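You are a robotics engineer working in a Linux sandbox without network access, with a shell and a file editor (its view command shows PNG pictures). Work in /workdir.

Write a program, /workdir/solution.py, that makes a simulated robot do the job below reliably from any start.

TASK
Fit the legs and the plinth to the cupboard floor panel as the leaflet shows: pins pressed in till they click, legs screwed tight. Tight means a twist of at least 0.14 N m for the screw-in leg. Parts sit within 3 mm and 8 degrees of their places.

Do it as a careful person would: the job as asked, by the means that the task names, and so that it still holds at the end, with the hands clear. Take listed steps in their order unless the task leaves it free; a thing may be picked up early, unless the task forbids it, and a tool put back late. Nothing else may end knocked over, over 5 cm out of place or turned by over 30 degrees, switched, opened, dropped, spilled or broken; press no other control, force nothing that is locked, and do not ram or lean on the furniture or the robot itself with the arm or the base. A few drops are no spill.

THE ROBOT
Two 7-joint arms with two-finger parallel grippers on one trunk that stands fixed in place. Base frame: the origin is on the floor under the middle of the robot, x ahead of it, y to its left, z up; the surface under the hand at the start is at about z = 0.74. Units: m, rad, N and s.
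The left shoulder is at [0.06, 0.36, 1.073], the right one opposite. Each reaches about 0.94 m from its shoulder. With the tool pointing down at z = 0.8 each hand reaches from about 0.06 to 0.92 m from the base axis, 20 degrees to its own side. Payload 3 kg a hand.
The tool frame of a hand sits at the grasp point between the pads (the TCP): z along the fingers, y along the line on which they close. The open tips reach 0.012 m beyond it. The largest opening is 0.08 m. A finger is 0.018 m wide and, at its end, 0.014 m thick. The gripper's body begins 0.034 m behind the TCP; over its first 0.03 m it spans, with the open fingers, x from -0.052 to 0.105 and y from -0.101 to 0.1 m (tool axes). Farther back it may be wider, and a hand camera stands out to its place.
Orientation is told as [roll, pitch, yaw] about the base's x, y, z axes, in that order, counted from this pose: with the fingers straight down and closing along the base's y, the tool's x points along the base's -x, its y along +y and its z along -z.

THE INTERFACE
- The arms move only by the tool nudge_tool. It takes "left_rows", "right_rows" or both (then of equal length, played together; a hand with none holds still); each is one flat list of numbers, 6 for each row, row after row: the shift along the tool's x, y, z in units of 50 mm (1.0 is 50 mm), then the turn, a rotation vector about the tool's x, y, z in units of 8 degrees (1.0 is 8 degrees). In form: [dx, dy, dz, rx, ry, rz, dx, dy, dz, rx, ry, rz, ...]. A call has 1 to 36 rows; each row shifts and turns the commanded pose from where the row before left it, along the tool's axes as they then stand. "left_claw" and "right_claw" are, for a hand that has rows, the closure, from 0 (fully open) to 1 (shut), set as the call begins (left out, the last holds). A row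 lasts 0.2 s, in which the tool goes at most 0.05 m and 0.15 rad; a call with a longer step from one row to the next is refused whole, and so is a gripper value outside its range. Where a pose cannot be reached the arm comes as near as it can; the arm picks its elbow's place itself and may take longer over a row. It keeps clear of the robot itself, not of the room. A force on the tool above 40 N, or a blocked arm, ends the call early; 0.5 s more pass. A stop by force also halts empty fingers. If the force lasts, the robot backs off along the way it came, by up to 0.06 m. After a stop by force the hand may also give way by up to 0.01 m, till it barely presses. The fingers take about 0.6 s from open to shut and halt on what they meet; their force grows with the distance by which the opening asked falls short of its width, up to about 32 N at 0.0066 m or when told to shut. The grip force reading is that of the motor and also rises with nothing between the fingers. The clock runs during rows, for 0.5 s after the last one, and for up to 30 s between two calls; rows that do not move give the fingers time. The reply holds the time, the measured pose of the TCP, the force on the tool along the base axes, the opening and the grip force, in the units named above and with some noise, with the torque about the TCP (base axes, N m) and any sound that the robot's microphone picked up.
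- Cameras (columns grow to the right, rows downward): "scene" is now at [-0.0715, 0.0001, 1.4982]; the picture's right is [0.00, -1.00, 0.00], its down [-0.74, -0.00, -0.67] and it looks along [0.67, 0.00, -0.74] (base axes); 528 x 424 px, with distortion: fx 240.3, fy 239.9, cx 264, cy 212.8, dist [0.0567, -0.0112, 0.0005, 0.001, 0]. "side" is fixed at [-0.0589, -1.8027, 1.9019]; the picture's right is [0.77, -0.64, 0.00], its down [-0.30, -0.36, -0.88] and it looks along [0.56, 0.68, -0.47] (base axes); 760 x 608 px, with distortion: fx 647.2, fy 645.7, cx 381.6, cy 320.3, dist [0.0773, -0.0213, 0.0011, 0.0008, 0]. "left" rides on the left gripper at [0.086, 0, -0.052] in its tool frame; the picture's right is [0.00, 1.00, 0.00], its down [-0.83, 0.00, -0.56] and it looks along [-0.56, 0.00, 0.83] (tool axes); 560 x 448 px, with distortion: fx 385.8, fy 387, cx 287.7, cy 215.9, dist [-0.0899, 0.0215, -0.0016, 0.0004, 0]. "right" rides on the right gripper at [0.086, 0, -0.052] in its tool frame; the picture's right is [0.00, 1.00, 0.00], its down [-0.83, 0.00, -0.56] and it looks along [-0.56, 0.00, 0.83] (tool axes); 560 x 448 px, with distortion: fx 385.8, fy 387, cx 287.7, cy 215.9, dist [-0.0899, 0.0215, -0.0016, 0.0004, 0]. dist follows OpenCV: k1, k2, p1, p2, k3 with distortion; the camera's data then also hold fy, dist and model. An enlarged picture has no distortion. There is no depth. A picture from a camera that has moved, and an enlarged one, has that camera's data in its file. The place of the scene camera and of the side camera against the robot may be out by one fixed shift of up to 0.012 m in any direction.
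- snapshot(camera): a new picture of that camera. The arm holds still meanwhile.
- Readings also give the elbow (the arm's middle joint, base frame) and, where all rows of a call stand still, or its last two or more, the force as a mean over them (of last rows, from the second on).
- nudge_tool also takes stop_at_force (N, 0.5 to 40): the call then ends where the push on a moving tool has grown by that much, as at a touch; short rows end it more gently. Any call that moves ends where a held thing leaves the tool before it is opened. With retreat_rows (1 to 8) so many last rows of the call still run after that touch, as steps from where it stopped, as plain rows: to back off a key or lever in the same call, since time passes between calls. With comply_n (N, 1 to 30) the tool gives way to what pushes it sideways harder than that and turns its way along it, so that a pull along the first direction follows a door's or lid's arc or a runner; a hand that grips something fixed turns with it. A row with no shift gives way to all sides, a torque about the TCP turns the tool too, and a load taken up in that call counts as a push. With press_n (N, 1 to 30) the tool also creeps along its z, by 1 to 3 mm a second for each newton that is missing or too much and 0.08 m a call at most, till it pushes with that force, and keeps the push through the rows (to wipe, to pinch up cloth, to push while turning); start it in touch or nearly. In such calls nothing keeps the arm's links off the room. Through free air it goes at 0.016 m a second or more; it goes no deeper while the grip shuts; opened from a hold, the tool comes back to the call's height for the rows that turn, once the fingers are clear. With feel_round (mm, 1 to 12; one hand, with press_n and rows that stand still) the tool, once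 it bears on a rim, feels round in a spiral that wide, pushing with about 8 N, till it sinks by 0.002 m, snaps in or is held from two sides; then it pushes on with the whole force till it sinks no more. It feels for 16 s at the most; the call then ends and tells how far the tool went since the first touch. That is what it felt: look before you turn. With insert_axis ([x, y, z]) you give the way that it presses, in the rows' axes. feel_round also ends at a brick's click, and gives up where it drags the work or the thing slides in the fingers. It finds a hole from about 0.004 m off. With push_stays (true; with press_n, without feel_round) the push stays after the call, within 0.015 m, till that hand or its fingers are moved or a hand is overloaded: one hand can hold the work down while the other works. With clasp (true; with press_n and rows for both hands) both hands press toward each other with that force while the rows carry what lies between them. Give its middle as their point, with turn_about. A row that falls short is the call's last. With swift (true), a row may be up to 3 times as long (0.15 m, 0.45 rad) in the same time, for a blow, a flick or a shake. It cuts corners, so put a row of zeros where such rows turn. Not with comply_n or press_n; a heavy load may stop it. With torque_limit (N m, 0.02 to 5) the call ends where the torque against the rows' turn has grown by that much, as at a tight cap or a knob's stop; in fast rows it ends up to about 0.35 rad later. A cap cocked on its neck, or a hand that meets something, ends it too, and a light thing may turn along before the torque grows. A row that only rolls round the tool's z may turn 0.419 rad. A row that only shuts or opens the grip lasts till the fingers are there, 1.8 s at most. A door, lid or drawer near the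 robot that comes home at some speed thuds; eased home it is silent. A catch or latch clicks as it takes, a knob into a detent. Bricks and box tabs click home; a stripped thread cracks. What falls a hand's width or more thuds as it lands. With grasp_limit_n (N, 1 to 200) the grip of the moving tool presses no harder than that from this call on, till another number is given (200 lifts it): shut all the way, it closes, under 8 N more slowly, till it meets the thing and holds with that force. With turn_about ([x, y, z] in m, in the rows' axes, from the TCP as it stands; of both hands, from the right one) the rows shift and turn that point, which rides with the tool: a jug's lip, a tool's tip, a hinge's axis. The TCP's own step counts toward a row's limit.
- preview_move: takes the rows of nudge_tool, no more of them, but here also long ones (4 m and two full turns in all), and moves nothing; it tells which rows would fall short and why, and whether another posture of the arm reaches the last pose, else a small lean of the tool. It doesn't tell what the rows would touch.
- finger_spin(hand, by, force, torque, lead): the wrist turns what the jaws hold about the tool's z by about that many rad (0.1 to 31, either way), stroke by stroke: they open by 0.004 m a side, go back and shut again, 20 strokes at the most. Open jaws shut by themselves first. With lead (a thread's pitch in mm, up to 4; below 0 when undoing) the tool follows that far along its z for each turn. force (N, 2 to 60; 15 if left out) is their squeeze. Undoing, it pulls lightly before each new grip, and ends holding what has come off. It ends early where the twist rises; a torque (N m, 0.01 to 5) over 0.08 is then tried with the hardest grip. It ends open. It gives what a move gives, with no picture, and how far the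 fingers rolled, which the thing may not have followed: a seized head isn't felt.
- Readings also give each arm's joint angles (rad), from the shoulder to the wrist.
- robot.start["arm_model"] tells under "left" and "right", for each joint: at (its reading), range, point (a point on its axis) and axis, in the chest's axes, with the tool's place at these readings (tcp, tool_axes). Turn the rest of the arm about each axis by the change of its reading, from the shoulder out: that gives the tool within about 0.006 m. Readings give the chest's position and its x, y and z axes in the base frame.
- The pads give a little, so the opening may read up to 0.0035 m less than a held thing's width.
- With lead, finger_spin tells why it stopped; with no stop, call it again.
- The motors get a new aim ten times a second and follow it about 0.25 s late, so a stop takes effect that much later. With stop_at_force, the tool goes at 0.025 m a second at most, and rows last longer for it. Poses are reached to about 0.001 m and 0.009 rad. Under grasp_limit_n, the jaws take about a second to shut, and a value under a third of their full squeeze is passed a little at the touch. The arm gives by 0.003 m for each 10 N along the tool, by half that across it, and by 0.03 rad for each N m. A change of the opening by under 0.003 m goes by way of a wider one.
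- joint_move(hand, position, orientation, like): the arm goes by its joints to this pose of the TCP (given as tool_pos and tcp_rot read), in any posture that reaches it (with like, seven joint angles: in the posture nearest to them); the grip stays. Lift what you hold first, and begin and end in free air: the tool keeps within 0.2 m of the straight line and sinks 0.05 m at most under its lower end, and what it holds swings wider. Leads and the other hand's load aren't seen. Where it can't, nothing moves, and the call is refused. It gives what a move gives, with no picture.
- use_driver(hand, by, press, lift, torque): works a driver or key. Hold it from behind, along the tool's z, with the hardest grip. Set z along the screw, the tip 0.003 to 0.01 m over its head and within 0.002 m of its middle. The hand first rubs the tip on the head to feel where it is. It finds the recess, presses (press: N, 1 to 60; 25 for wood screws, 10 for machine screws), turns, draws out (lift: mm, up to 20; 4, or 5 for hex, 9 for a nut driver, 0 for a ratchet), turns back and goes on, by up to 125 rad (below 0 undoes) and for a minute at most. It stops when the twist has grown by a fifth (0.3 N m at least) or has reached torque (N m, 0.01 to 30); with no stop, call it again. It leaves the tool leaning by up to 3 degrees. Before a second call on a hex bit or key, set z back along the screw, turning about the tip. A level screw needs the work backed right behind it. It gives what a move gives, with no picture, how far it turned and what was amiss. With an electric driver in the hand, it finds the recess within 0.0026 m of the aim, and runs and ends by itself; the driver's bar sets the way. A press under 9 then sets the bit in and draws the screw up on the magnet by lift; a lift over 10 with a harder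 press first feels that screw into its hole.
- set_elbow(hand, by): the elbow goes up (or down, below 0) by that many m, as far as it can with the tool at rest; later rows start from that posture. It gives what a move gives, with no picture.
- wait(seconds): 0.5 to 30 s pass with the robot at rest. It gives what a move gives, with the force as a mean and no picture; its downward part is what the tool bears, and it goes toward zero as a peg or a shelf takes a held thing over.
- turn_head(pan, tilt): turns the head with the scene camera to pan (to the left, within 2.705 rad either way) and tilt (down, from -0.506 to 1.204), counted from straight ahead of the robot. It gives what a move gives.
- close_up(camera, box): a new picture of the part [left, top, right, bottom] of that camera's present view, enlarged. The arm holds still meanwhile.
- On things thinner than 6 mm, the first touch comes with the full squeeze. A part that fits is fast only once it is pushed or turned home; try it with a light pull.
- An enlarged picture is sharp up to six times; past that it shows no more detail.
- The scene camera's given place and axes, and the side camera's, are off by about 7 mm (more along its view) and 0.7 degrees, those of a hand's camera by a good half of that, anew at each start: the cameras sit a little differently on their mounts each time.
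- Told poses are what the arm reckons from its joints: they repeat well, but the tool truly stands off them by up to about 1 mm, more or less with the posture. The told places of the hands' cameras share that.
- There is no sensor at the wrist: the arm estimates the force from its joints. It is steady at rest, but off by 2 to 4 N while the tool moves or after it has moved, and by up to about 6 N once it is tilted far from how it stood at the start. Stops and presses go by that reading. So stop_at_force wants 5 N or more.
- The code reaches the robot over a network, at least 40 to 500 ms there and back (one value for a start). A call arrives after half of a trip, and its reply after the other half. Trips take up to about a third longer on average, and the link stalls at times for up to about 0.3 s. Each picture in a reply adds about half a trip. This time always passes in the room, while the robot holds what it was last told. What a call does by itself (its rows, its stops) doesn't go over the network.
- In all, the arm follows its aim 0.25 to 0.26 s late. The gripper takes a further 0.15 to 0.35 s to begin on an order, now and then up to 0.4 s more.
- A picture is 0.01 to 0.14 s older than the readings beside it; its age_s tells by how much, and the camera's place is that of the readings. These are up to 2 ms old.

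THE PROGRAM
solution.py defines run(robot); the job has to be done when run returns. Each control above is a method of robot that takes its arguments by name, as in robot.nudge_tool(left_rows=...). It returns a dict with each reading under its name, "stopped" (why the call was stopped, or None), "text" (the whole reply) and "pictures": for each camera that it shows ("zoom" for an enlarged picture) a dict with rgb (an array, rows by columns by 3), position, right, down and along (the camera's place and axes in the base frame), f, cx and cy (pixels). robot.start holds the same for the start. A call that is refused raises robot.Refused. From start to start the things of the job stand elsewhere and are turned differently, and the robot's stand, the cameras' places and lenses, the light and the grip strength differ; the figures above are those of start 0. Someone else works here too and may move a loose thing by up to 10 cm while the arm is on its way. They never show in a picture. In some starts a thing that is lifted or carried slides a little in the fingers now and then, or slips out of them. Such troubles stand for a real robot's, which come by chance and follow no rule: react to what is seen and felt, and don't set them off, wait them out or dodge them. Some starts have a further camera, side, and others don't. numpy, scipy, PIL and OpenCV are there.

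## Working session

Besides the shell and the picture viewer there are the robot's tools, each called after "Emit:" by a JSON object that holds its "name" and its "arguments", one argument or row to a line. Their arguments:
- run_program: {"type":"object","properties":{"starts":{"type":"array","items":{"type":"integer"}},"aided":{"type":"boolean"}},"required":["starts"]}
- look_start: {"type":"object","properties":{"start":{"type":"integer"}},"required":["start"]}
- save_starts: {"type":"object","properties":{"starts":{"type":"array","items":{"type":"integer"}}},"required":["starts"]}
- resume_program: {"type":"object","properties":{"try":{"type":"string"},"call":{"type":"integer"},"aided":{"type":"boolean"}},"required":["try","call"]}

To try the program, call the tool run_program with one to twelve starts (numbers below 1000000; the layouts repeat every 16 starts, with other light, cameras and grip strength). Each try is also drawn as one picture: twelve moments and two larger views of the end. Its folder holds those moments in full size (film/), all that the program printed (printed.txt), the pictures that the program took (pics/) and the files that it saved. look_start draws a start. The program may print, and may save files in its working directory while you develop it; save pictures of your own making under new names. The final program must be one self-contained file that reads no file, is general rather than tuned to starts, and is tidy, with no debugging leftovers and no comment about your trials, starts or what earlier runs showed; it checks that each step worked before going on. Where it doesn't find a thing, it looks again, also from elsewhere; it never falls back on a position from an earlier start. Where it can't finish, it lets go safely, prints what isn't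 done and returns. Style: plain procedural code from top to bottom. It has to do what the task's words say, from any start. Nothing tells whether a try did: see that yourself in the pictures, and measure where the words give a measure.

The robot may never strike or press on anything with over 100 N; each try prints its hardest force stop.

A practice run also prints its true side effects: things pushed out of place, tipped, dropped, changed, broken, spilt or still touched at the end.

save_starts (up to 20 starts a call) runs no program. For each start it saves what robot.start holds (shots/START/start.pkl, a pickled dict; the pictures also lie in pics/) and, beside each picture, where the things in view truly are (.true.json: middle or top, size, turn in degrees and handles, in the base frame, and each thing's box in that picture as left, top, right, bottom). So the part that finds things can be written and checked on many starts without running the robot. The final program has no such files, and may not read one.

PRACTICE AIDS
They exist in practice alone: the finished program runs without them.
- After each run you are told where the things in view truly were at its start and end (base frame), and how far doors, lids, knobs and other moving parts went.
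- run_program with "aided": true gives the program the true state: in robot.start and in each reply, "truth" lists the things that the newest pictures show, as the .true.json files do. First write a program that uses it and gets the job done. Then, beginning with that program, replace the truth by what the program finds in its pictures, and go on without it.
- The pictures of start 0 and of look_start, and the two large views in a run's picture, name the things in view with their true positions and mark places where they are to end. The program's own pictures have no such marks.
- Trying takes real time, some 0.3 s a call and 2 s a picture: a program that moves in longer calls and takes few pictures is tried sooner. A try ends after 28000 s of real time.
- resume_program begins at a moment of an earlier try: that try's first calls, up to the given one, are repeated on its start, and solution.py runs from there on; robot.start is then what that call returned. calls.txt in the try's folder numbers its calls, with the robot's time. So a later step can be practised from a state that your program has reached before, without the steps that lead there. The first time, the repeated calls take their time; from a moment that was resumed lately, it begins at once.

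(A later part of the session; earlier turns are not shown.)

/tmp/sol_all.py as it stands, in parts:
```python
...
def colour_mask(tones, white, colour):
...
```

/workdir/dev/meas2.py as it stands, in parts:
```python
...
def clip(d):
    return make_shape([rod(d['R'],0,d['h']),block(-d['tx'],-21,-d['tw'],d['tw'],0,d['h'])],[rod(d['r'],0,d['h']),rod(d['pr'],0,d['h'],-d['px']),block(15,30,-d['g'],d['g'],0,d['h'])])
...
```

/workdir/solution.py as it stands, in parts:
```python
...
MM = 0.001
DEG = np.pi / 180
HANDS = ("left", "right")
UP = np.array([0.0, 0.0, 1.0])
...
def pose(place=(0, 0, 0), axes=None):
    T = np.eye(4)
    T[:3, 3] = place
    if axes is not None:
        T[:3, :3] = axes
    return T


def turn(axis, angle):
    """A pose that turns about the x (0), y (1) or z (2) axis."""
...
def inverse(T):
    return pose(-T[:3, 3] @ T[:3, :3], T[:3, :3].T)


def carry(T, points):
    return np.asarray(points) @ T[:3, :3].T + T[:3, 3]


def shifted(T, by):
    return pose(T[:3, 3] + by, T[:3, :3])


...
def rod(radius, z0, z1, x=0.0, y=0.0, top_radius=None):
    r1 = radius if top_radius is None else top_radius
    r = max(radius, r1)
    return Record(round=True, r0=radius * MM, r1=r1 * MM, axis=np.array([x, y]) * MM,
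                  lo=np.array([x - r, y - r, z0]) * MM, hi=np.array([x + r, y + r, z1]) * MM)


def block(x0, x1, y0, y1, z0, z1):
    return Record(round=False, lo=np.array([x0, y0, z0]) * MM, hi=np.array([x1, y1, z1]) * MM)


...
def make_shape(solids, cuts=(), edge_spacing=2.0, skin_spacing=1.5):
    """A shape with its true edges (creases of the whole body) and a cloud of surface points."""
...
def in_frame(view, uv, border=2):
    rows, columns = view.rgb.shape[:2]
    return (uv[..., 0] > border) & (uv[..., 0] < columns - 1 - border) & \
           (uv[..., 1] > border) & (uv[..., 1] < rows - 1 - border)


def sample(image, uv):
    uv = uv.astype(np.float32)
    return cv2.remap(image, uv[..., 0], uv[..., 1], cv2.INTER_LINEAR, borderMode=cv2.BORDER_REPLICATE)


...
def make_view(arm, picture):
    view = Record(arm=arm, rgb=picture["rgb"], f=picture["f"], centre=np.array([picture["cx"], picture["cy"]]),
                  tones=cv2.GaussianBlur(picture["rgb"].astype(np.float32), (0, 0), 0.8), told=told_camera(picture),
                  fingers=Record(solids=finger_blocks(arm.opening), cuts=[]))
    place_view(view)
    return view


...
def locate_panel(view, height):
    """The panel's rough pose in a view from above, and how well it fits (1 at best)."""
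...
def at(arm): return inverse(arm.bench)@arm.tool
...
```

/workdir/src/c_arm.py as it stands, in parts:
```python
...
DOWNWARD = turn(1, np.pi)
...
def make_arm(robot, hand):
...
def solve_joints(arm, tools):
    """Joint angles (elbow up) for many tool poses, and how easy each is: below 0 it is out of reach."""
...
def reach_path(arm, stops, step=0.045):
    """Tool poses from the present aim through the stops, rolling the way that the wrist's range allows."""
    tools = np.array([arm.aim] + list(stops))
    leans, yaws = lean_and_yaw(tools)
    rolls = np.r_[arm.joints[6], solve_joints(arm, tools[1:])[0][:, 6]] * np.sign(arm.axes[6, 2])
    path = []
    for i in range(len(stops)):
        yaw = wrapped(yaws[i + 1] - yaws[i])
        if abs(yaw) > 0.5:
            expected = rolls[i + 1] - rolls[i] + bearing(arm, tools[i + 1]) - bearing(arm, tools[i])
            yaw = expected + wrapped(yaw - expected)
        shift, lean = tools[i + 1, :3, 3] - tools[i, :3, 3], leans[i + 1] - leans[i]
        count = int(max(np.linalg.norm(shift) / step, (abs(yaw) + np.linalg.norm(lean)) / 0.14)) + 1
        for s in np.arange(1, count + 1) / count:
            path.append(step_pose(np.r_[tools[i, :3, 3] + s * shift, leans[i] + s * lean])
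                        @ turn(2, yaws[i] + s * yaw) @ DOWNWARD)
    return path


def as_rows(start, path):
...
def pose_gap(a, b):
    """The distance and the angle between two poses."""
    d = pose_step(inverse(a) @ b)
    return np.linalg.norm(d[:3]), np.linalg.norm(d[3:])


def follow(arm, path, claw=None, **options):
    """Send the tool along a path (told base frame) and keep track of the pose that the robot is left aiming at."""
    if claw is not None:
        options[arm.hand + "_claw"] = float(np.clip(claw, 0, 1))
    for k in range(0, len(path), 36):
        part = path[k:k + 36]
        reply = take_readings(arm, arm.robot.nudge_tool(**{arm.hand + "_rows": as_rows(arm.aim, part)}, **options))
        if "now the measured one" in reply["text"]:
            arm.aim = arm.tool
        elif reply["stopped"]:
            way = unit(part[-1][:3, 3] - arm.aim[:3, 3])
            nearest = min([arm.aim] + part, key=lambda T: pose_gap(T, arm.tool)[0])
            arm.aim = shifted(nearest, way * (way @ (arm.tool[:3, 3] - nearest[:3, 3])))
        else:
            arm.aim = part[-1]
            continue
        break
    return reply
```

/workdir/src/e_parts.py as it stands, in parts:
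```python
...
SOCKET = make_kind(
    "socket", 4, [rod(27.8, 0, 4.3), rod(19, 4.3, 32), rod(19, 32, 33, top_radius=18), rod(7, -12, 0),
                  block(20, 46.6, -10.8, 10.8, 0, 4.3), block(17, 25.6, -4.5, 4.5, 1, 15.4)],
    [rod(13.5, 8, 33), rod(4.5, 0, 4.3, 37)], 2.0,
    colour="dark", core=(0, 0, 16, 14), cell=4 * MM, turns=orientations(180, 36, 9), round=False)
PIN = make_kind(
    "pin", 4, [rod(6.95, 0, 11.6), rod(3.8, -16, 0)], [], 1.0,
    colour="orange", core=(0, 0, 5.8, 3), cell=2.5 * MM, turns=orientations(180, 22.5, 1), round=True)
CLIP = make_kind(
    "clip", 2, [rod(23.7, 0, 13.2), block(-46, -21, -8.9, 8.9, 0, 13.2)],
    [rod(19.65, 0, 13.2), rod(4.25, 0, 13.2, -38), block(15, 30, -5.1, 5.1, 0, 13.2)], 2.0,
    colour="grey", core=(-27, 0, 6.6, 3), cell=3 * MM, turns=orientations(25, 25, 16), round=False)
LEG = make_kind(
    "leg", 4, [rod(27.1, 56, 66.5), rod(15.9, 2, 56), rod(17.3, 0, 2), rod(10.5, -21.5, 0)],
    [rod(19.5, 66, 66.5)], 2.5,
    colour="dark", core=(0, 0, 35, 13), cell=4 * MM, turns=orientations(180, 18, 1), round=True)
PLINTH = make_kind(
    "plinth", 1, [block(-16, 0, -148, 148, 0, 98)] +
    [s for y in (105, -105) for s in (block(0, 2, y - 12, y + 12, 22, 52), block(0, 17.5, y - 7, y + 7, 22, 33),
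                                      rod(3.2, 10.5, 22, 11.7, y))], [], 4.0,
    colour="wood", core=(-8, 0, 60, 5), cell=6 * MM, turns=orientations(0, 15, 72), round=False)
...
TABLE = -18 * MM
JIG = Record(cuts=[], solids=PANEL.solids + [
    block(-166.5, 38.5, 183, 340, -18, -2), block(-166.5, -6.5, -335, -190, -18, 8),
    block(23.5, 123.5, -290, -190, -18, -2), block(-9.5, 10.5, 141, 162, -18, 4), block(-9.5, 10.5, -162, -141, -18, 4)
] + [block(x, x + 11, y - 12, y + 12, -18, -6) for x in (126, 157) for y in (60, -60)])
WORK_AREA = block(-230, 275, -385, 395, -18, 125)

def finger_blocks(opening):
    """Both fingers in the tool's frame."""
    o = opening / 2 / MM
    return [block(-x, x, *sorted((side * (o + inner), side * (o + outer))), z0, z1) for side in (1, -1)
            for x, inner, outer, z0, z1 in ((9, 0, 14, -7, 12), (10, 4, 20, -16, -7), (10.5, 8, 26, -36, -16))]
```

```bash
cd /workdir; python - <<'E'
s=open('/workdir/src/e_parts.py').read()
i=s.index("def finger_blocks")
s=s[:i]+'''def finger_blocks(opening):
    """Both fingers in the tool's frame."""
    o = opening / 2 / MM
    return [block(-x, x, *sorted((side * (o + inner), side * (o + outer))), z0, z1) for side in (1, -1)
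            for x, inner, outer, z0, z1 in ((9, 0, 14, -7, 12), (10, 4, 20, -16, -7), (10.5, 8, 26, -36, -16))]


HAND_BODY = [block(-24, 24, -104, 104, -60, -33), block(-33, 33, -104, 104, -100, -60),
             block(-54, 0, -20, 20, -100, -52), block(58, 107, -21, 21, -85, -33), block(28, 97, -12, 12, -125, -68)]
WRIST = [rod(50, -130, -85), rod(72, -260, -130)]
BODY_CLOUD = np.vstack([make_shape(HAND_BODY, skin_spacing=10).skin, make_shape(WRIST, skin_spacing=17).skin])
FINGER_CLOUD = make_shape(finger_blocks(0)[:3], skin_spacing=4.7).skin


def finger_cloud(opening):
    finger = FINGER_CLOUD + [0, opening / 2, 0]
    return np.vstack([finger, finger * [1, -1, 1]])


def hand_cloud(opening):
    return np.vstack([finger_cloud(opening), BODY_CLOUD])


def hand_shape(opening):
    return Record(solids=finger_blocks(opening) + HAND_BODY + WRIST, cuts=[])


'''
s=s.replace("block(-9.5, 10.5, -162, -141, -18, 4)\n]","block(-9.5, 10.5, -162, -141, -18, 4),\n    block(225, 420, -420, -151, -18, -12)\n]")
open('/workdir/src/e_parts.py','w').write(s)

s=open('/workdir/src/c_arm.py').read()
s=s.replace('''        if "now the measured one" in reply["text"]:''','''        if "now the measured one" in reply["text"] or "out of reach" in reply["text"]:''')
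s=s.replace('''                        @ turn(2, yaws[i] + s * yaw) @ DOWNWARD)
    return path''','''                        @ turn(2, yaws[i] + s * yaw) @ DOWNWARD)
        if i + 1 < len(stops) and count > 1:
            path.append(path[-1])
    return path''')
s=s.replace('''    """Tool poses from the present aim through the stops, rolling the way that the wrist's range allows."""''','''    """Tool poses from the present aim through the stops, resting at each and rolling as the wrist's range allows."""''')
open('/workdir/src/c_arm.py','w').write(s)
E
cat > src/h_room.py <<'E'
# ---------------------------------------------------------------- height maps of the bench

CELL = 1.5 * MM
MAP_CORNER = np.array([-330, -570]) * MM
MAP_POINTS = MAP_CORNER + CELL * np.stack(np.meshgrid(np.arange(580), np.arange(760), indexing="ij"), -1)


def cells(points):
    i = np.clip((points[..., :2] - MAP_CORNER) / CELL + 0.5, 0, np.array(MAP_POINTS.shape[:2]) - 1).astype(np.int32)
    return i[..., 0] * MAP_POINTS.shape[1] + i[..., 1]


def widened(heights, by):
    side = 2 * int(round(by / CELL)) + 1
    return cv2.dilate(heights, cv2.getStructuringElement(cv2.MORPH_ELLIPSE if side > 3 else cv2.MORPH_RECT, (side,) * 2))


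def fixed_heights(far_edge):
    """The table, the jig and, past the work area, the clutter and the stands that lean back from it."""
    x, y = MAP_POINTS[..., 0], MAP_POINTS[..., 1]
    beyond = np.maximum(x - far_edge, np.minimum(y - 0.41, x - 0.04))
    heights = TABLE + np.clip(np.maximum(beyond, -0.5 - y) / np.tan(25 * DEG), 0, 0.27)
    heights = np.maximum(heights, np.where(y < WORK_AREA.lo[1], 12 * MM, TABLE))
    for s in JIG.solids:
        heights = np.where((x > s.lo[0]) & (x < s.hi[0]) & (y > s.lo[1]) & (y < s.hi[1]), np.maximum(heights, s.hi[2]), heights)
    return heights.astype(np.float32)


def table_edge(views):
    """For each column of the map, where the bare table ends at the foot of the leaflet."""
    plane = np.dstack([MAP_POINTS, np.full(MAP_POINTS.shape[:2], TABLE)])
    green = sum(in_frame(v, uv) * sample(colour_mask(v.tones, v.arm.white, "green"), uv)
                for v, uv in ((v, project(v, plane)) for v in views))
    bare = ndimage.binary_opening(green > 0, iterations=3)
    return np.maximum(ndimage.median_filter((bare * MAP_POINTS[..., 0]).max(axis=0), 61), 0.255)


def heights_with(world, things):
    """The height map with these things on it."""
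    heights = world.ground.copy()
    for t in things:
        points = carry(t.pose, t.kind.skin)
        np.maximum.at(heights.reshape(-1), cells(points), points[:, 2])
    return widened(heights, CELL)


def sunk(heights, poses, cloud):
    """For each pose of a point cloud: how deep it reaches into the map (below 0: it is clear by that much)."""
    points = (cloud @ poses[:, :3, :3].transpose(0, 2, 1) + poses[:, None, :3, 3]).astype(np.float32)
    return (heights.take(cells(points)) - points[..., 2]).max(axis=1)


E
cat > src/i_move.py <<'E'
# ---------------------------------------------------------------- moving about and looking (bench frame)

class Setback(Exception):
    """A step didn't work out; the things concerned have to be looked at again."""


def tool_of(arm):
    return inverse(arm.bench) @ arm.tool


def aim_of(arm):
    return inverse(arm.bench) @ arm.aim


def move(arm, stops, step=0.045, opening=None, **options):
    claw = None if opening is None else 1 - opening / 0.08
    return follow(arm, reach_path(arm, [arm.bench @ T for T in stops], step), claw, **options)


def stay(arm, rows=1, opening=None, **options):
    return follow(arm, [arm.aim] * rows, None if opening is None else 1 - opening / 0.08, **options)


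def ease_of(arm, tools):
    return solve_joints(arm, arm.bench @ tools)[1]


def travel(world, arm, target, opening=None):
    """Take the hand, with what it holds, up, across and down to a pose; no higher than the things in between ask."""
    for other in world.arms:
        if other is not arm and not other.resting and not other.held:
            rest(world, other)
    arm.resting = False
    heights = widened(heights_with(world, [t for t in world.things if t is not arm.held]), 12 * MM)
    cloud = hand_cloud(max(arm.opening, opening or 0))
    if arm.held:
        cloud = np.vstack([cloud, carry(arm.grip, arm.held.kind.skin[::5])])
    for _ in range(3):
        here = aim_of(arm)
        for level in min(here[2, 3], target[2, 3]) + np.arange(0, 0.3, 0.025):
            stops = [shifted(T, UP * max(level - T[2, 3], 0)) for T in (here, target)]
            across = reach_path(Record(**{**vars(arm), "aim": arm.bench @ stops[0]}), [arm.bench @ stops[1]], 0.02)
            if sunk(heights, inverse(arm.bench) @ np.array([arm.bench @ stops[0]] + across), cloud).max() < -12 * MM:
                break
        reply = move(arm, stops + [target], opening=opening)
        if reply["stopped"]:
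            raise Setback("the %s hand was stopped on its way: %s" % (arm.hand, reply["stopped"]))
        arm.aim = arm.tool
        distance, angle = pose_gap(tool_of(arm), target)
        if distance < 4 * MM and angle < 0.04:
            return
    raise Setback("the %s hand doesn't reach its aim" % arm.hand)


def rest(world, arm):
    """Put the hand away, high at its own side."""
    side = 0.42 if arm.hand == "left" else -0.42
    target = inverse(arm.bench) @ pose([0.35, side, 1.05]) @ DOWNWARD
    here = aim_of(arm)
    move(arm, [shifted(here, UP * max(0.2 - here[2, 3], 0)), target])
    arm.aim, arm.resting = arm.tool, True


def picture(arm, place=None, size=None):
    """A picture from the hand's camera without distortion: the whole view, or a part of that size round a place."""
    rows, columns = arm.picture["rgb"].shape[:2]
    box = np.array([0, 0, columns, rows], float)
    if place is not None:
        q = carry(inverse(tool_of(arm) @ arm.lens @ arm.mount), place)
        half = box[2:] / 2 * np.clip(arm.picture["f"] * size / max(q[2], 0.03) / rows, 1 / 6, 1)
        middle = arm.picture["f"] * q[:2] / max(q[2], 0.03) + [arm.picture["cx"], arm.picture["cy"]]
        middle = np.clip(middle, half, box[2:] - half)
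        box = np.r_[middle - half, middle + half]
    return make_view(arm, arm.robot.close_up(camera=arm.hand, box=[float(b) for b in box])["pictures"]["zoom"])


def look(world, arms, place, distance, yaw, lean):
    """A whole view of a place, from as near to that side (yaw) and that lean from the vertical as an arm can."""
    ways = [(abs(dy) + 2 * abs(dl), turn(2, yaw + dy) @ turn(1, 34 * DEG - lean - dl) @ DOWNWARD)
            for dy in np.arange(-12, 12) * 15 * DEG for dl in np.arange(-1, 4) * 9 * DEG]
    heights, choices = widened(heights_with(world, world.things), 20 * MM), []
    for arm in arms:
        tools = np.array([shifted(T, place - (T @ arm.lens)[:3, 3] - distance * (T @ arm.lens)[:3, 2]) for _, T in ways])
        good = (ease_of(arm, tools) > 0.12) & (sunk(heights, tools, hand_cloud(0.08)) < -20 * MM)
        choices += [(ways[i][0] + 0.5 * arm.resting, arm, tools[i]) for i in np.flatnonzero(good)]
    if not choices:
        return []
    _, arm, tool = min(choices, key=lambda c: c[0])
    travel(world, arm, tool, opening=0.08)
    return [picture(arm)]


E
cat > dev/survey2.py <<'E'
import pickle,time
def run(robot):
    t0=time.time();log=[]
    world=Record(robot=robot,arms=[make_arm(robot,h) for h in HANDS],things=[],ground=fixed_heights(0.255))
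    for a in world.arms: a.bench=pose([0.62,0.03,0.758]);a.resting=False
    def lk(a,p,d,yaw,lean,tag):
        v=look(world,[a],np.array([p[0],p[1],0.0]),d,yaw*DEG,lean*DEG)[0]
        log.append(dict(tag=tag,hand=a.hand,pic=dict(rgb=v.rgb,f=v.f,cx=v.centre[0],cy=v.centre[1],position=v.told[:3,3],right=v.told[:3,0],down=v.told[:3,1],along=v.told[:3,2]),tool=a.tool,truth=None))
        return v
    for a,sg in zip(world.arms,(1,-1)):
        v=lk(a,(0,sg*0.04),0.42,-sg*100,0,'over')
        if sg>0:
            T,q=locate_panel(v,0.0);B=a.bench@T
            for b in world.arms: b.bench=B
        for y in (-160,-90,0,90) if sg>0 else (90,0,-90,-160): lk(a,(-sg*0.04,0),0.31,y,34,'cal%d'%y)
        if sg>0: lk(a,(-0.13,0),0.33,0,0,'near')
        else: lk(a,(0.21,0),0.33,-160,0,'far')
        for y in (-150,-30,90): lk(a,(0.15,sg*0.26),0.33,y,22,'farside%d'%y)
        for y in (90,-30,-150): lk(a,(-0.1,sg*0.26),0.33,y,22,'nearside%d'%y)
    pickle.dump(dict(log=log,start={k:v for k,v in robot.start.items()}),open('survey.pkl','wb'));print('took',round(time.time()-t0),round(q,2))
E
cat src/*.py dev/survey2.py > solution.py; python -c "
import time;t=time.time();exec(open('solution.py').read());print(time.time()-t,len(BODY_CLOUD),len(FINGER_CLOUD),[len(k.skin) for k in (SOCKET,PIN,CLIP,LEG,PLINTH)],[len(k.corners) for k in (SOCKET,PIN,CLIP,LEG,PLINTH)],[len(k.turns) for k in (SOCKET,PIN,CLIP,LEG,PLINTH)])"
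```

```text
0.6723675727844238 2123 466 [4739, 1366, 1888, 2997, 5662] [85, 56, 92, 69, 34] [306, 82, 112, 128, 72]
```

Emit:
{"name": "run_program", "arguments": {
  "starts": [16,17,18,19,20,21,22,23]
}}

```text
start 16: the program ran to its end; ended at 126 s after 50 calls; force stops 0; side effects: none; picture: runs/011_start16/film.png
truly, at the start (base frame, m): leg socket middle [0.475, 0.336, 0.767], turned -86.0 degrees; leg socket middle [0.448, 0.205, 0.768], turned -38.0 degrees; leg socket middle [0.583, 0.334, 0.767], turned -93.0 degrees; leg socket middle [0.657, 0.234, 0.764], turned 33.0 degrees; grey ring clip middle [0.718, 0.361, 0.747], turned -75.0 degrees; grey ring clip middle [0.778, 0.248, 0.747], turned -137.0 degrees; short oak plinth middle [0.747, 0.03, 0.789], turned -90.0 degrees; orange locking pin middle [0.713, -0.109, 0.747], turned -94.0 degrees; orange locking pin middle [0.835, 0.063, 0.754], turned 147.0 degrees; orange locking pin middle [0.465, -0.33, 0.754], turned 150.0 degrees; orange locking pin middle [0.773, -0.15, 0.754], turned 134.0 degrees; screw-in leg middle [0.439, -0.046, 0.784], turned -172.0 degrees; screw-in leg middle [0.46, -0.275, 0.789], turned -90.0 degrees; screw-in leg middle [0.435, 0.079, 0.784], turned 5.0 degrees; screw-in leg middle [0.608, -0.288, 0.784], turned 81.0 degrees; oil bottle middle [0.62, -0.403, 0.753], turned -86.0 degrees
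truly, at the end (base frame, m): leg socket middle [0.475, 0.336, 0.767], turned -86.0 degrees; leg socket middle [0.448, 0.205, 0.768], turned -38.0 degrees; leg socket middle [0.583, 0.334, 0.767], turned -93.0 degrees; leg socket middle [0.657, 0.234, 0.764], turned 33.0 degrees; grey ring clip middle [0.718, 0.361, 0.747], turned -75.0 degrees; grey ring clip middle [0.778, 0.248, 0.747], turned -137.0 degrees; short oak plinth middle [0.747, 0.03, 0.789], turned -90.0 degrees; orange locking pin middle [0.713, -0.109, 0.747], turned -94.0 degrees; orange locking pin middle [0.465, -0.33, 0.754], turned 150.0 degrees; orange locking pin middle [0.773, -0.15, 0.754], turned 134.0 degrees; screw-in leg middle [0.439, -0.046, 0.784], turned -172.0 degrees; screw-in leg middle [0.46, -0.275, 0.789], turned -90.0 degrees; screw-in leg middle [0.435, 0.079, 0.784], turned 5.0 degrees; screw-in leg middle [0.608, -0.288, 0.784], turned 81.0 degrees; peg carton middle [0.54, -0.4, 0.753], turned -95.0 degrees; oil bottle middle [0.62, -0.403, 0.753], turned -86.0 degrees
took 69 0.9

start 17: the program ran to its end; ended at 114 s after 50 calls; force stops 0; side effects: none; picture: runs/011_start17/film.png
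truly, at the start (base frame, m): leg socket middle [0.525, 0.286, 0.767], turned -86.0 degrees; leg socket middle [0.479, 0.112, 0.765], turned -73.0 degrees; leg socket middle [0.832, 0.209, 0.762], turned 39.0 degrees; leg socket middle [0.594, 0.148, 0.769], turned -103.0 degrees; grey ring clip middle [0.855, 0.299, 0.747], turned -93.0 degrees; grey ring clip middle [0.73, 0.188, 0.747], turned -142.0 degrees; short oak plinth middle [0.797, -0.02, 0.789], turned -90.0 degrees; orange locking pin middle [0.707, -0.123, 0.759], turned -41.0 degrees; orange locking pin middle [0.837, -0.243, 0.754], turned -87.0 degrees; orange locking pin middle [0.695, -0.345, 0.754], turned -178.0 degrees; screw-in leg middle [0.459, -0.189, 0.784], turned -141.0 degrees; screw-in leg middle [0.812, -0.341, 0.784], turned 79.0 degrees; screw-in leg middle [0.681, -0.187, 0.784], turned 47.0 degrees; screw-in leg middle [0.6, -0.325, 0.789], turned -90.0 degrees; repair wax middle [0.51, -0.45, 0.751], turned -82.0 degrees; peg carton middle [0.59, -0.45, 0.753], turned -95.0 degrees
truly, at the end (base frame, m): leg socket middle [0.525, 0.286, 0.767], turned -86.0 degrees; leg socket middle [0.479, 0.112, 0.765], turned -73.0 degrees; leg socket middle [0.832, 0.209, 0.762], turned 39.0 degrees; leg socket middle [0.594, 0.148, 0.769], turned -103.0 degrees; grey ring clip middle [0.855, 0.299, 0.747], turned -93.0 degrees; grey ring clip middle [0.73, 0.188, 0.747], turned -142.0 degrees; short oak plinth middle [0.797, -0.02, 0.789], turned -90.0 degrees; orange locking pin middle [0.837, -0.243, 0.754], turned -87.0 degrees; orange locking pin middle [0.695, -0.345, 0.754], turned -178.0 degrees; screw-in leg middle [0.459, -0.189, 0.784], turned -141.0 degrees; screw-in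 leg middle [0.812, -0.341, 0.784], turned 79.0 degrees; screw-in leg middle [0.681, -0.187, 0.784], turned 47.0 degrees; screw-in leg middle [0.6, -0.325, 0.789], turned -90.0 degrees; peg carton middle [0.59, -0.45, 0.753], turned -95.0 degrees; oil bottle middle [0.67, -0.453, 0.753], turned -86.0 degrees; repair wax middle [0.51, -0.45, 0.751], turned -82.0 degrees
took 78 0.91

start 18: the program ran to its end; ended at 115 s after 50 calls; force stops 0; side effects: none; picture: runs/011_start18/film.png
truly, at the start (base frame, m): leg socket middle [0.475, 0.336, 0.767], turned -86.0 degrees; leg socket middle [0.437, 0.131, 0.767], turned -76.0 degrees; leg socket middle [0.583, 0.334, 0.767], turned -93.0 degrees; leg socket middle [0.582, 0.249, 0.767], turned -84.0 degrees; grey ring clip middle [0.767, 0.367, 0.747], turned 165.0 degrees; grey ring clip middle [0.766, 0.27, 0.747], turned -73.0 degrees; short oak plinth middle [0.747, 0.03, 0.789], turned -90.0 degrees; orange locking pin middle [0.77, -0.276, 0.754], turned 70.0 degrees; orange locking pin middle [0.702, 0.031, 0.754], turned -176.0 degrees; screw-in leg middle [0.46, -0.188, 0.789], turned -90.0 degrees; screw-in leg middle [0.46, -0.275, 0.789], turned -90.0 degrees; screw-in leg middle [0.442, -0.053, 0.784], turned 83.0 degrees; screw-in leg middle [0.634, -0.299, 0.784], turned 167.0 degrees; peg carton middle [0.54, -0.4, 0.753], turned -95.0 degrees; repair wax middle [0.46, -0.4, 0.751], turned -82.0 degrees; oil bottle middle [0.62, -0.403, 0.753], turned -86.0 degrees
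truly, at the end (base frame, m): leg socket middle [0.475, 0.336, 0.767], turned -86.0 degrees; leg socket middle [0.437, 0.131, 0.767], turned -76.0 degrees; leg socket middle [0.583, 0.334, 0.767], turned -93.0 degrees; leg socket middle [0.582, 0.249, 0.767], turned -84.0 degrees; grey ring clip middle [0.767, 0.367, 0.747], turned 165.0 degrees; grey ring clip middle [0.766, 0.27, 0.747], turned -73.0 degrees; short oak plinth middle [0.747, 0.03, 0.789], turned -90.0 degrees; orange locking pin middle [0.413, -0.124, 0.754], turned 171.0 degrees; orange locking pin middle [0.396, -0.377, 0.754], turned 61.0 degrees; orange locking pin middle [0.702, 0.031, 0.754], turned -176.0 degrees; screw-in leg middle [0.46, -0.188, 0.789], turned -90.0 degrees; screw-in leg middle [0.46, -0.275, 0.789], turned -90.0 degrees; screw-in leg middle [0.442, -0.053, 0.784], turned 83.0 degrees; screw-in leg middle [0.634, -0.299, 0.784], turned 167.0 degrees; peg carton middle [0.54, -0.4, 0.753], turned -95.0 degrees; repair wax middle [0.46, -0.4, 0.751], turned -82.0 degrees
truly, parts that move: spares box right front ear turns from 90 (shut) to 0 (open) degrees: -0 at the start, -0 to -0 on the way, -0 at the end
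took 69 0.82

start 19: the program ran to its end; ended at 126 s after 50 calls; force stops 0; side effects: none; picture: runs/011_start19/film.png
truly, at the start (base frame, m): leg socket middle [0.525, 0.286, 0.767], turned -86.0 degrees; leg socket middle [0.525, 0.197, 0.767], turned -95.0 degrees; leg socket middle [0.633, 0.284, 0.767], turned -93.0 degrees; leg socket middle [0.632, 0.199, 0.767], turned -84.0 degrees; grey ring clip middle [0.761, 0.229, 0.747], turned 131.0 degrees; grey ring clip middle [0.864, 0.205, 0.747], turned 180.0 degrees; short oak plinth middle [0.797, -0.02, 0.789], turned -90.0 degrees; orange locking pin middle [0.516, -0.32, 0.759], turned -9.0 degrees; orange locking pin middle [0.733, -0.196, 0.754], turned 71.0 degrees; orange locking pin middle [0.47, -0.101, 0.754], turned 24.0 degrees; screw-in leg middle [0.487, -0.159, 0.784], turned -171.0 degrees; screw-in leg middle [0.469, -0.038, 0.784], turned -107.0 degrees; screw-in leg middle [0.48, 0.065, 0.784], turned 50.0 degrees; screw-in leg middle [0.746, -0.341, 0.784], turned 99.0 degrees; peg carton middle [0.59, -0.45, 0.753], turned -95.0 degrees; repair wax middle [0.51, -0.45, 0.751], turned -82.0 degrees
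truly, at the end (base frame, m): leg socket middle [0.525, 0.286, 0.767], turned -86.0 degrees; leg socket middle [0.525, 0.197, 0.767], turned -95.0 degrees; leg socket middle [0.633, 0.284, 0.767], turned -93.0 degrees; leg socket middle [0.632, 0.199, 0.767], turned -84.0 degrees; grey ring clip middle [0.761, 0.229, 0.747], turned 131.0 degrees; grey ring clip middle [0.864, 0.205, 0.747], turned 180.0 degrees; short oak plinth middle [0.797, -0.02, 0.789], turned -90.0 degrees; orange locking pin middle [0.516, -0.32, 0.759], turned -9.0 degrees; orange locking pin middle [0.47, -0.101, 0.754], turned 24.0 degrees; screw-in leg middle [0.487, -0.159, 0.784], turned -171.0 degrees; screw-in leg middle [0.469, -0.038, 0.784], turned -107.0 degrees; screw-in leg middle [0.48, 0.065, 0.784], turned 50.0 degrees; screw-in leg middle [0.746, -0.341, 0.784], turned 99.0 degrees; peg carton middle [0.59, -0.45, 0.753], turned -95.0 degrees; repair wax middle [0.51, -0.45, 0.751], turned -82.0 degrees; oil bottle middle [0.67, -0.453, 0.753], turned -86.0 degrees
took 82 0.79

start 20: the program ran to its end; ended at 124 s after 51 calls; force stops 0; side effects: none; picture: runs/011_start20/film.png
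truly, at the start (base frame, m): leg socket middle [0.405, 0.201, 0.763], turned -162.0 degrees; leg socket middle [0.531, 0.108, 0.769], turned -47.0 degrees; leg socket middle [0.664, 0.158, 0.764], turned 65.0 degrees; leg socket middle [0.43, -0.048, 0.764], turned -142.0 degrees; grey ring clip middle [0.791, 0.16, 0.747], turned 57.0 degrees; grey ring clip middle [0.803, 0.28, 0.747], turned 104.0 degrees; short oak plinth middle [0.747, -0.07, 0.789], turned -90.0 degrees; orange locking pin middle [0.439, -0.435, 0.754], turned 107.0 degrees; orange locking pin middle [0.695, -0.244, 0.747], turned 175.0 degrees; orange locking pin middle [0.402, -0.265, 0.754], turned -9.0 degrees; orange locking pin middle [0.806, -0.009, 0.754], turned -172.0 degrees; screw-in leg middle [0.432, -0.181, 0.784], turned -56.0 degrees; screw-in leg middle [0.46, -0.375, 0.789], turned -90.0 degrees; screw-in leg middle [0.55, -0.288, 0.789], turned -90.0 degrees; screw-in leg middle [0.605, -0.37, 0.784], turned -51.0 degrees; peg carton middle [0.54, -0.5, 0.753], turned -95.0 degrees
truly, at the end (base frame, m): leg socket middle [0.405, 0.201, 0.763], turned -162.0 degrees; leg socket middle [0.531, 0.108, 0.769], turned -47.0 degrees; leg socket middle [0.664, 0.158, 0.764], turned 65.0 degrees; leg socket middle [0.43, -0.048, 0.764], turned -142.0 degrees; grey ring clip middle [0.791, 0.16, 0.747], turned 57.0 degrees; grey ring clip middle [0.803, 0.28, 0.747], turned 104.0 degrees; short oak plinth middle [0.747, -0.07, 0.789], turned -90.0 degrees; orange locking pin middle [0.439, -0.435, 0.754], turned 107.0 degrees; orange locking pin middle [0.695, -0.244, 0.747], turned 175.0 degrees; orange locking pin middle [0.402, -0.265, 0.754], turned -9.0 degrees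; orange locking pin middle [0.806, -0.009, 0.754], turned -172.0 degrees; screw-in leg middle [0.432, -0.181, 0.784], turned -56.0 degrees; screw-in leg middle [0.46, -0.375, 0.789], turned -90.0 degrees; screw-in leg middle [0.55, -0.288, 0.789], turned -90.0 degrees; screw-in leg middle [0.605, -0.37, 0.784], turned -51.0 degrees; peg carton middle [0.54, -0.5, 0.753], turned -95.0 degrees
took 83 0.76

start 21: the program ran to its end; ended at 119 s after 51 calls; force stops 0; side effects: none; picture: runs/011_start21/film.png
truly, at the start (base frame, m): leg socket middle [0.454, 0.366, 0.761], turned -8.0 degrees; leg socket middle [0.525, 0.247, 0.767], turned -95.0 degrees; leg socket middle [0.48, 0.144, 0.762], turned 49.0 degrees; leg socket middle [0.481, 0.04, 0.765], turned -47.0 degrees; grey ring clip middle [0.811, 0.36, 0.747], turned -80.0 degrees; grey ring clip middle [0.736, 0.256, 0.747], turned 17.0 degrees; short oak plinth middle [0.86, 0.051, 0.789], turned 100.0 degrees; orange locking pin middle [0.746, -0.272, 0.754], turned -120.0 degrees; orange locking pin middle [0.771, -0.075, 0.754], turned 132.0 degrees; orange locking pin middle [0.654, -0.162, 0.754], turned -146.0 degrees; orange locking pin middle [0.835, -0.175, 0.747], turned -81.0 degrees; screw-in leg middle [0.57, -0.123, 0.781], turned -151.0 degrees; screw-in leg middle [0.51, -0.275, 0.789], turned -90.0 degrees; screw-in leg middle [0.477, -0.079, 0.784], turned -97.0 degrees; screw-in leg middle [0.656, -0.286, 0.784], turned 52.0 degrees; peg carton middle [0.59, -0.4, 0.753], turned -95.0 degrees
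truly, at the end (base frame, m): leg socket middle [0.454, 0.366, 0.761], turned -8.0 degrees; leg socket middle [0.525, 0.247, 0.767], turned -95.0 degrees; leg socket middle [0.48, 0.144, 0.762], turned 49.0 degrees; leg socket middle [0.481, 0.04, 0.765], turned -47.0 degrees; grey ring clip middle [0.811, 0.36, 0.747], turned -80.0 degrees; grey ring clip middle [0.736, 0.256, 0.747], turned 17.0 degrees; short oak plinth middle [0.86, 0.051, 0.789], turned 100.0 degrees; orange locking pin middle [0.771, -0.075, 0.754], turned 132.0 degrees; orange locking pin middle [0.654, -0.162, 0.754], turned -146.0 degrees; orange locking pin middle [0.835, -0.175, 0.747], turned -81.0 degrees; screw-in leg middle [0.57, -0.123, 0.781], turned -151.0 degrees; screw-in leg middle [0.51, -0.275, 0.789], turned -90.0 degrees; screw-in leg middle [0.477, -0.079, 0.784], turned -97.0 degrees; screw-in leg middle [0.656, -0.286, 0.784], turned 52.0 degrees; peg carton middle [0.59, -0.4, 0.753], turned -95.0 degrees; oil bottle middle [0.67, -0.403, 0.753], turned -86.0 degrees
took 70 0.87

start 22: the program ran to its end; ended at 117 s after 50 calls; force stops 0; side effects: none; picture: runs/011_start22/film.png
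truly, at the start (base frame, m): leg socket middle [0.475, 0.436, 0.767], turned -86.0 degrees; leg socket middle [0.43, 0.257, 0.761], turned 156.0 degrees; leg socket middle [0.58, 0.492, 0.762], turned -10.0 degrees; leg socket middle [0.638, 0.301, 0.769], turned 36.0 degrees; grey ring clip middle [0.698, 0.452, 0.747], turned -76.0 degrees; grey ring clip middle [0.784, 0.362, 0.747], turned -158.0 degrees; short oak plinth middle [0.747, 0.13, 0.789], turned -90.0 degrees; orange locking pin middle [0.792, 0.206, 0.754], turned 57.0 degrees; orange locking pin middle [0.611, -0.082, 0.754], turned -133.0 degrees; orange locking pin middle [0.744, -0.052, 0.754], turned 24.0 degrees; orange locking pin middle [0.816, 0.046, 0.754], turned 48.0 degrees; screw-in leg middle [0.545, -0.017, 0.776], turned 29.0 degrees; screw-in leg middle [0.609, -0.21, 0.784], turned 83.0 degrees; screw-in leg middle [0.736, -0.205, 0.784], turned 14.0 degrees; screw-in leg middle [0.417, 0.051, 0.784], turned 157.0 degrees; oil bottle middle [0.62, -0.303, 0.753], turned -86.0 degrees
truly, at the end (base frame, m): leg socket middle [0.475, 0.436, 0.767], turned -86.0 degrees; leg socket middle [0.43, 0.257, 0.761], turned 156.0 degrees; leg socket middle [0.58, 0.492, 0.762], turned -10.0 degrees; leg socket middle [0.638, 0.301, 0.769], turned 36.0 degrees; grey ring clip middle [0.698, 0.452, 0.747], turned -76.0 degrees; grey ring clip middle [0.784, 0.362, 0.747], turned -158.0 degrees; short oak plinth middle [0.747, 0.13, 0.789], turned -90.0 degrees; orange locking pin middle [0.792, 0.206, 0.754], turned 57.0 degrees; orange locking pin middle [0.611, -0.082, 0.754], turned -133.0 degrees; orange locking pin middle [0.744, -0.052, 0.754], turned 24.0 degrees; orange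 locking pin middle [0.816, 0.046, 0.754], turned 48.0 degrees; screw-in leg middle [0.545, -0.017, 0.776], turned 29.0 degrees; screw-in leg middle [0.609, -0.21, 0.784], turned 83.0 degrees; screw-in leg middle [0.736, -0.205, 0.784], turned 14.0 degrees; screw-in leg middle [0.417, 0.051, 0.784], turned 157.0 degrees; peg carton middle [0.54, -0.3, 0.753], turned -95.0 degrees
truly, parts that move: spares box right front ear turns from 90 (shut) to 0 (open) degrees: -0 at the start, -0 to -0 on the way, -0 at the end
took 69 0.85

start 23: the program ran to its end; ended at 112 s after 50 calls; force stops 0; side effects: none; picture: runs/011_start23/film.png
truly, at the start (base frame, m): leg socket middle [0.646, 0.079, 0.769], turned 129.0 degrees; leg socket middle [0.424, 0.089, 0.761], turned 88.0 degrees; leg socket middle [0.578, 0.36, 0.761], turned 10.0 degrees; leg socket middle [0.582, 0.199, 0.767], turned -84.0 degrees; grey ring clip middle [0.696, 0.219, 0.747], turned -55.0 degrees; grey ring clip middle [0.803, 0.228, 0.747], turned -68.0 degrees; short oak plinth middle [0.747, -0.02, 0.789], turned -90.0 degrees; orange locking pin middle [0.815, -0.072, 0.754], turned 157.0 degrees; orange locking pin middle [0.589, -0.378, 0.754], turned -8.0 degrees; orange locking pin middle [0.478, -0.381, 0.754], turned 37.0 degrees; orange locking pin middle [0.644, -0.372, 0.754], turned 165.0 degrees; screw-in leg middle [0.46, -0.238, 0.789], turned -90.0 degrees; screw-in leg middle [0.46, -0.325, 0.789], turned -90.0 degrees; screw-in leg middle [0.55, -0.238, 0.789], turned -90.0 degrees; screw-in leg middle [0.395, -0.133, 0.784], turned 153.0 degrees; repair wax middle [0.46, -0.45, 0.751], turned -82.0 degrees
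truly, at the end (base frame, m): leg socket middle [0.646, 0.079, 0.769], turned 129.0 degrees; leg socket middle [0.424, 0.089, 0.761], turned 88.0 degrees; leg socket middle [0.578, 0.36, 0.761], turned 10.0 degrees; leg socket middle [0.582, 0.199, 0.767], turned -84.0 degrees; grey ring clip middle [0.696, 0.219, 0.747], turned -55.0 degrees; grey ring clip middle [0.803, 0.228, 0.747], turned -68.0 degrees; short oak plinth middle [0.747, -0.02, 0.789], turned -90.0 degrees; orange locking pin middle [0.815, -0.072, 0.754], turned 157.0 degrees; orange locking pin middle [0.589, -0.378, 0.754], turned -8.0 degrees; orange locking pin middle [0.478, -0.381, 0.754], turned 37.0 degrees; orange locking pin middle [0.644, -0.372, 0.754], turned 165.0 degrees; screw-in leg middle [0.46, -0.238, 0.789], turned -90.0 degrees; screw-in leg middle [0.46, -0.325, 0.789], turned -90.0 degrees; screw-in leg middle [0.55, -0.238, 0.789], turned -90.0 degrees; screw-in leg middle [0.395, -0.133, 0.784], turned 153.0 degrees; peg carton middle [0.54, -0.45, 0.753], turned -95.0 degrees
took 76 0.85
```

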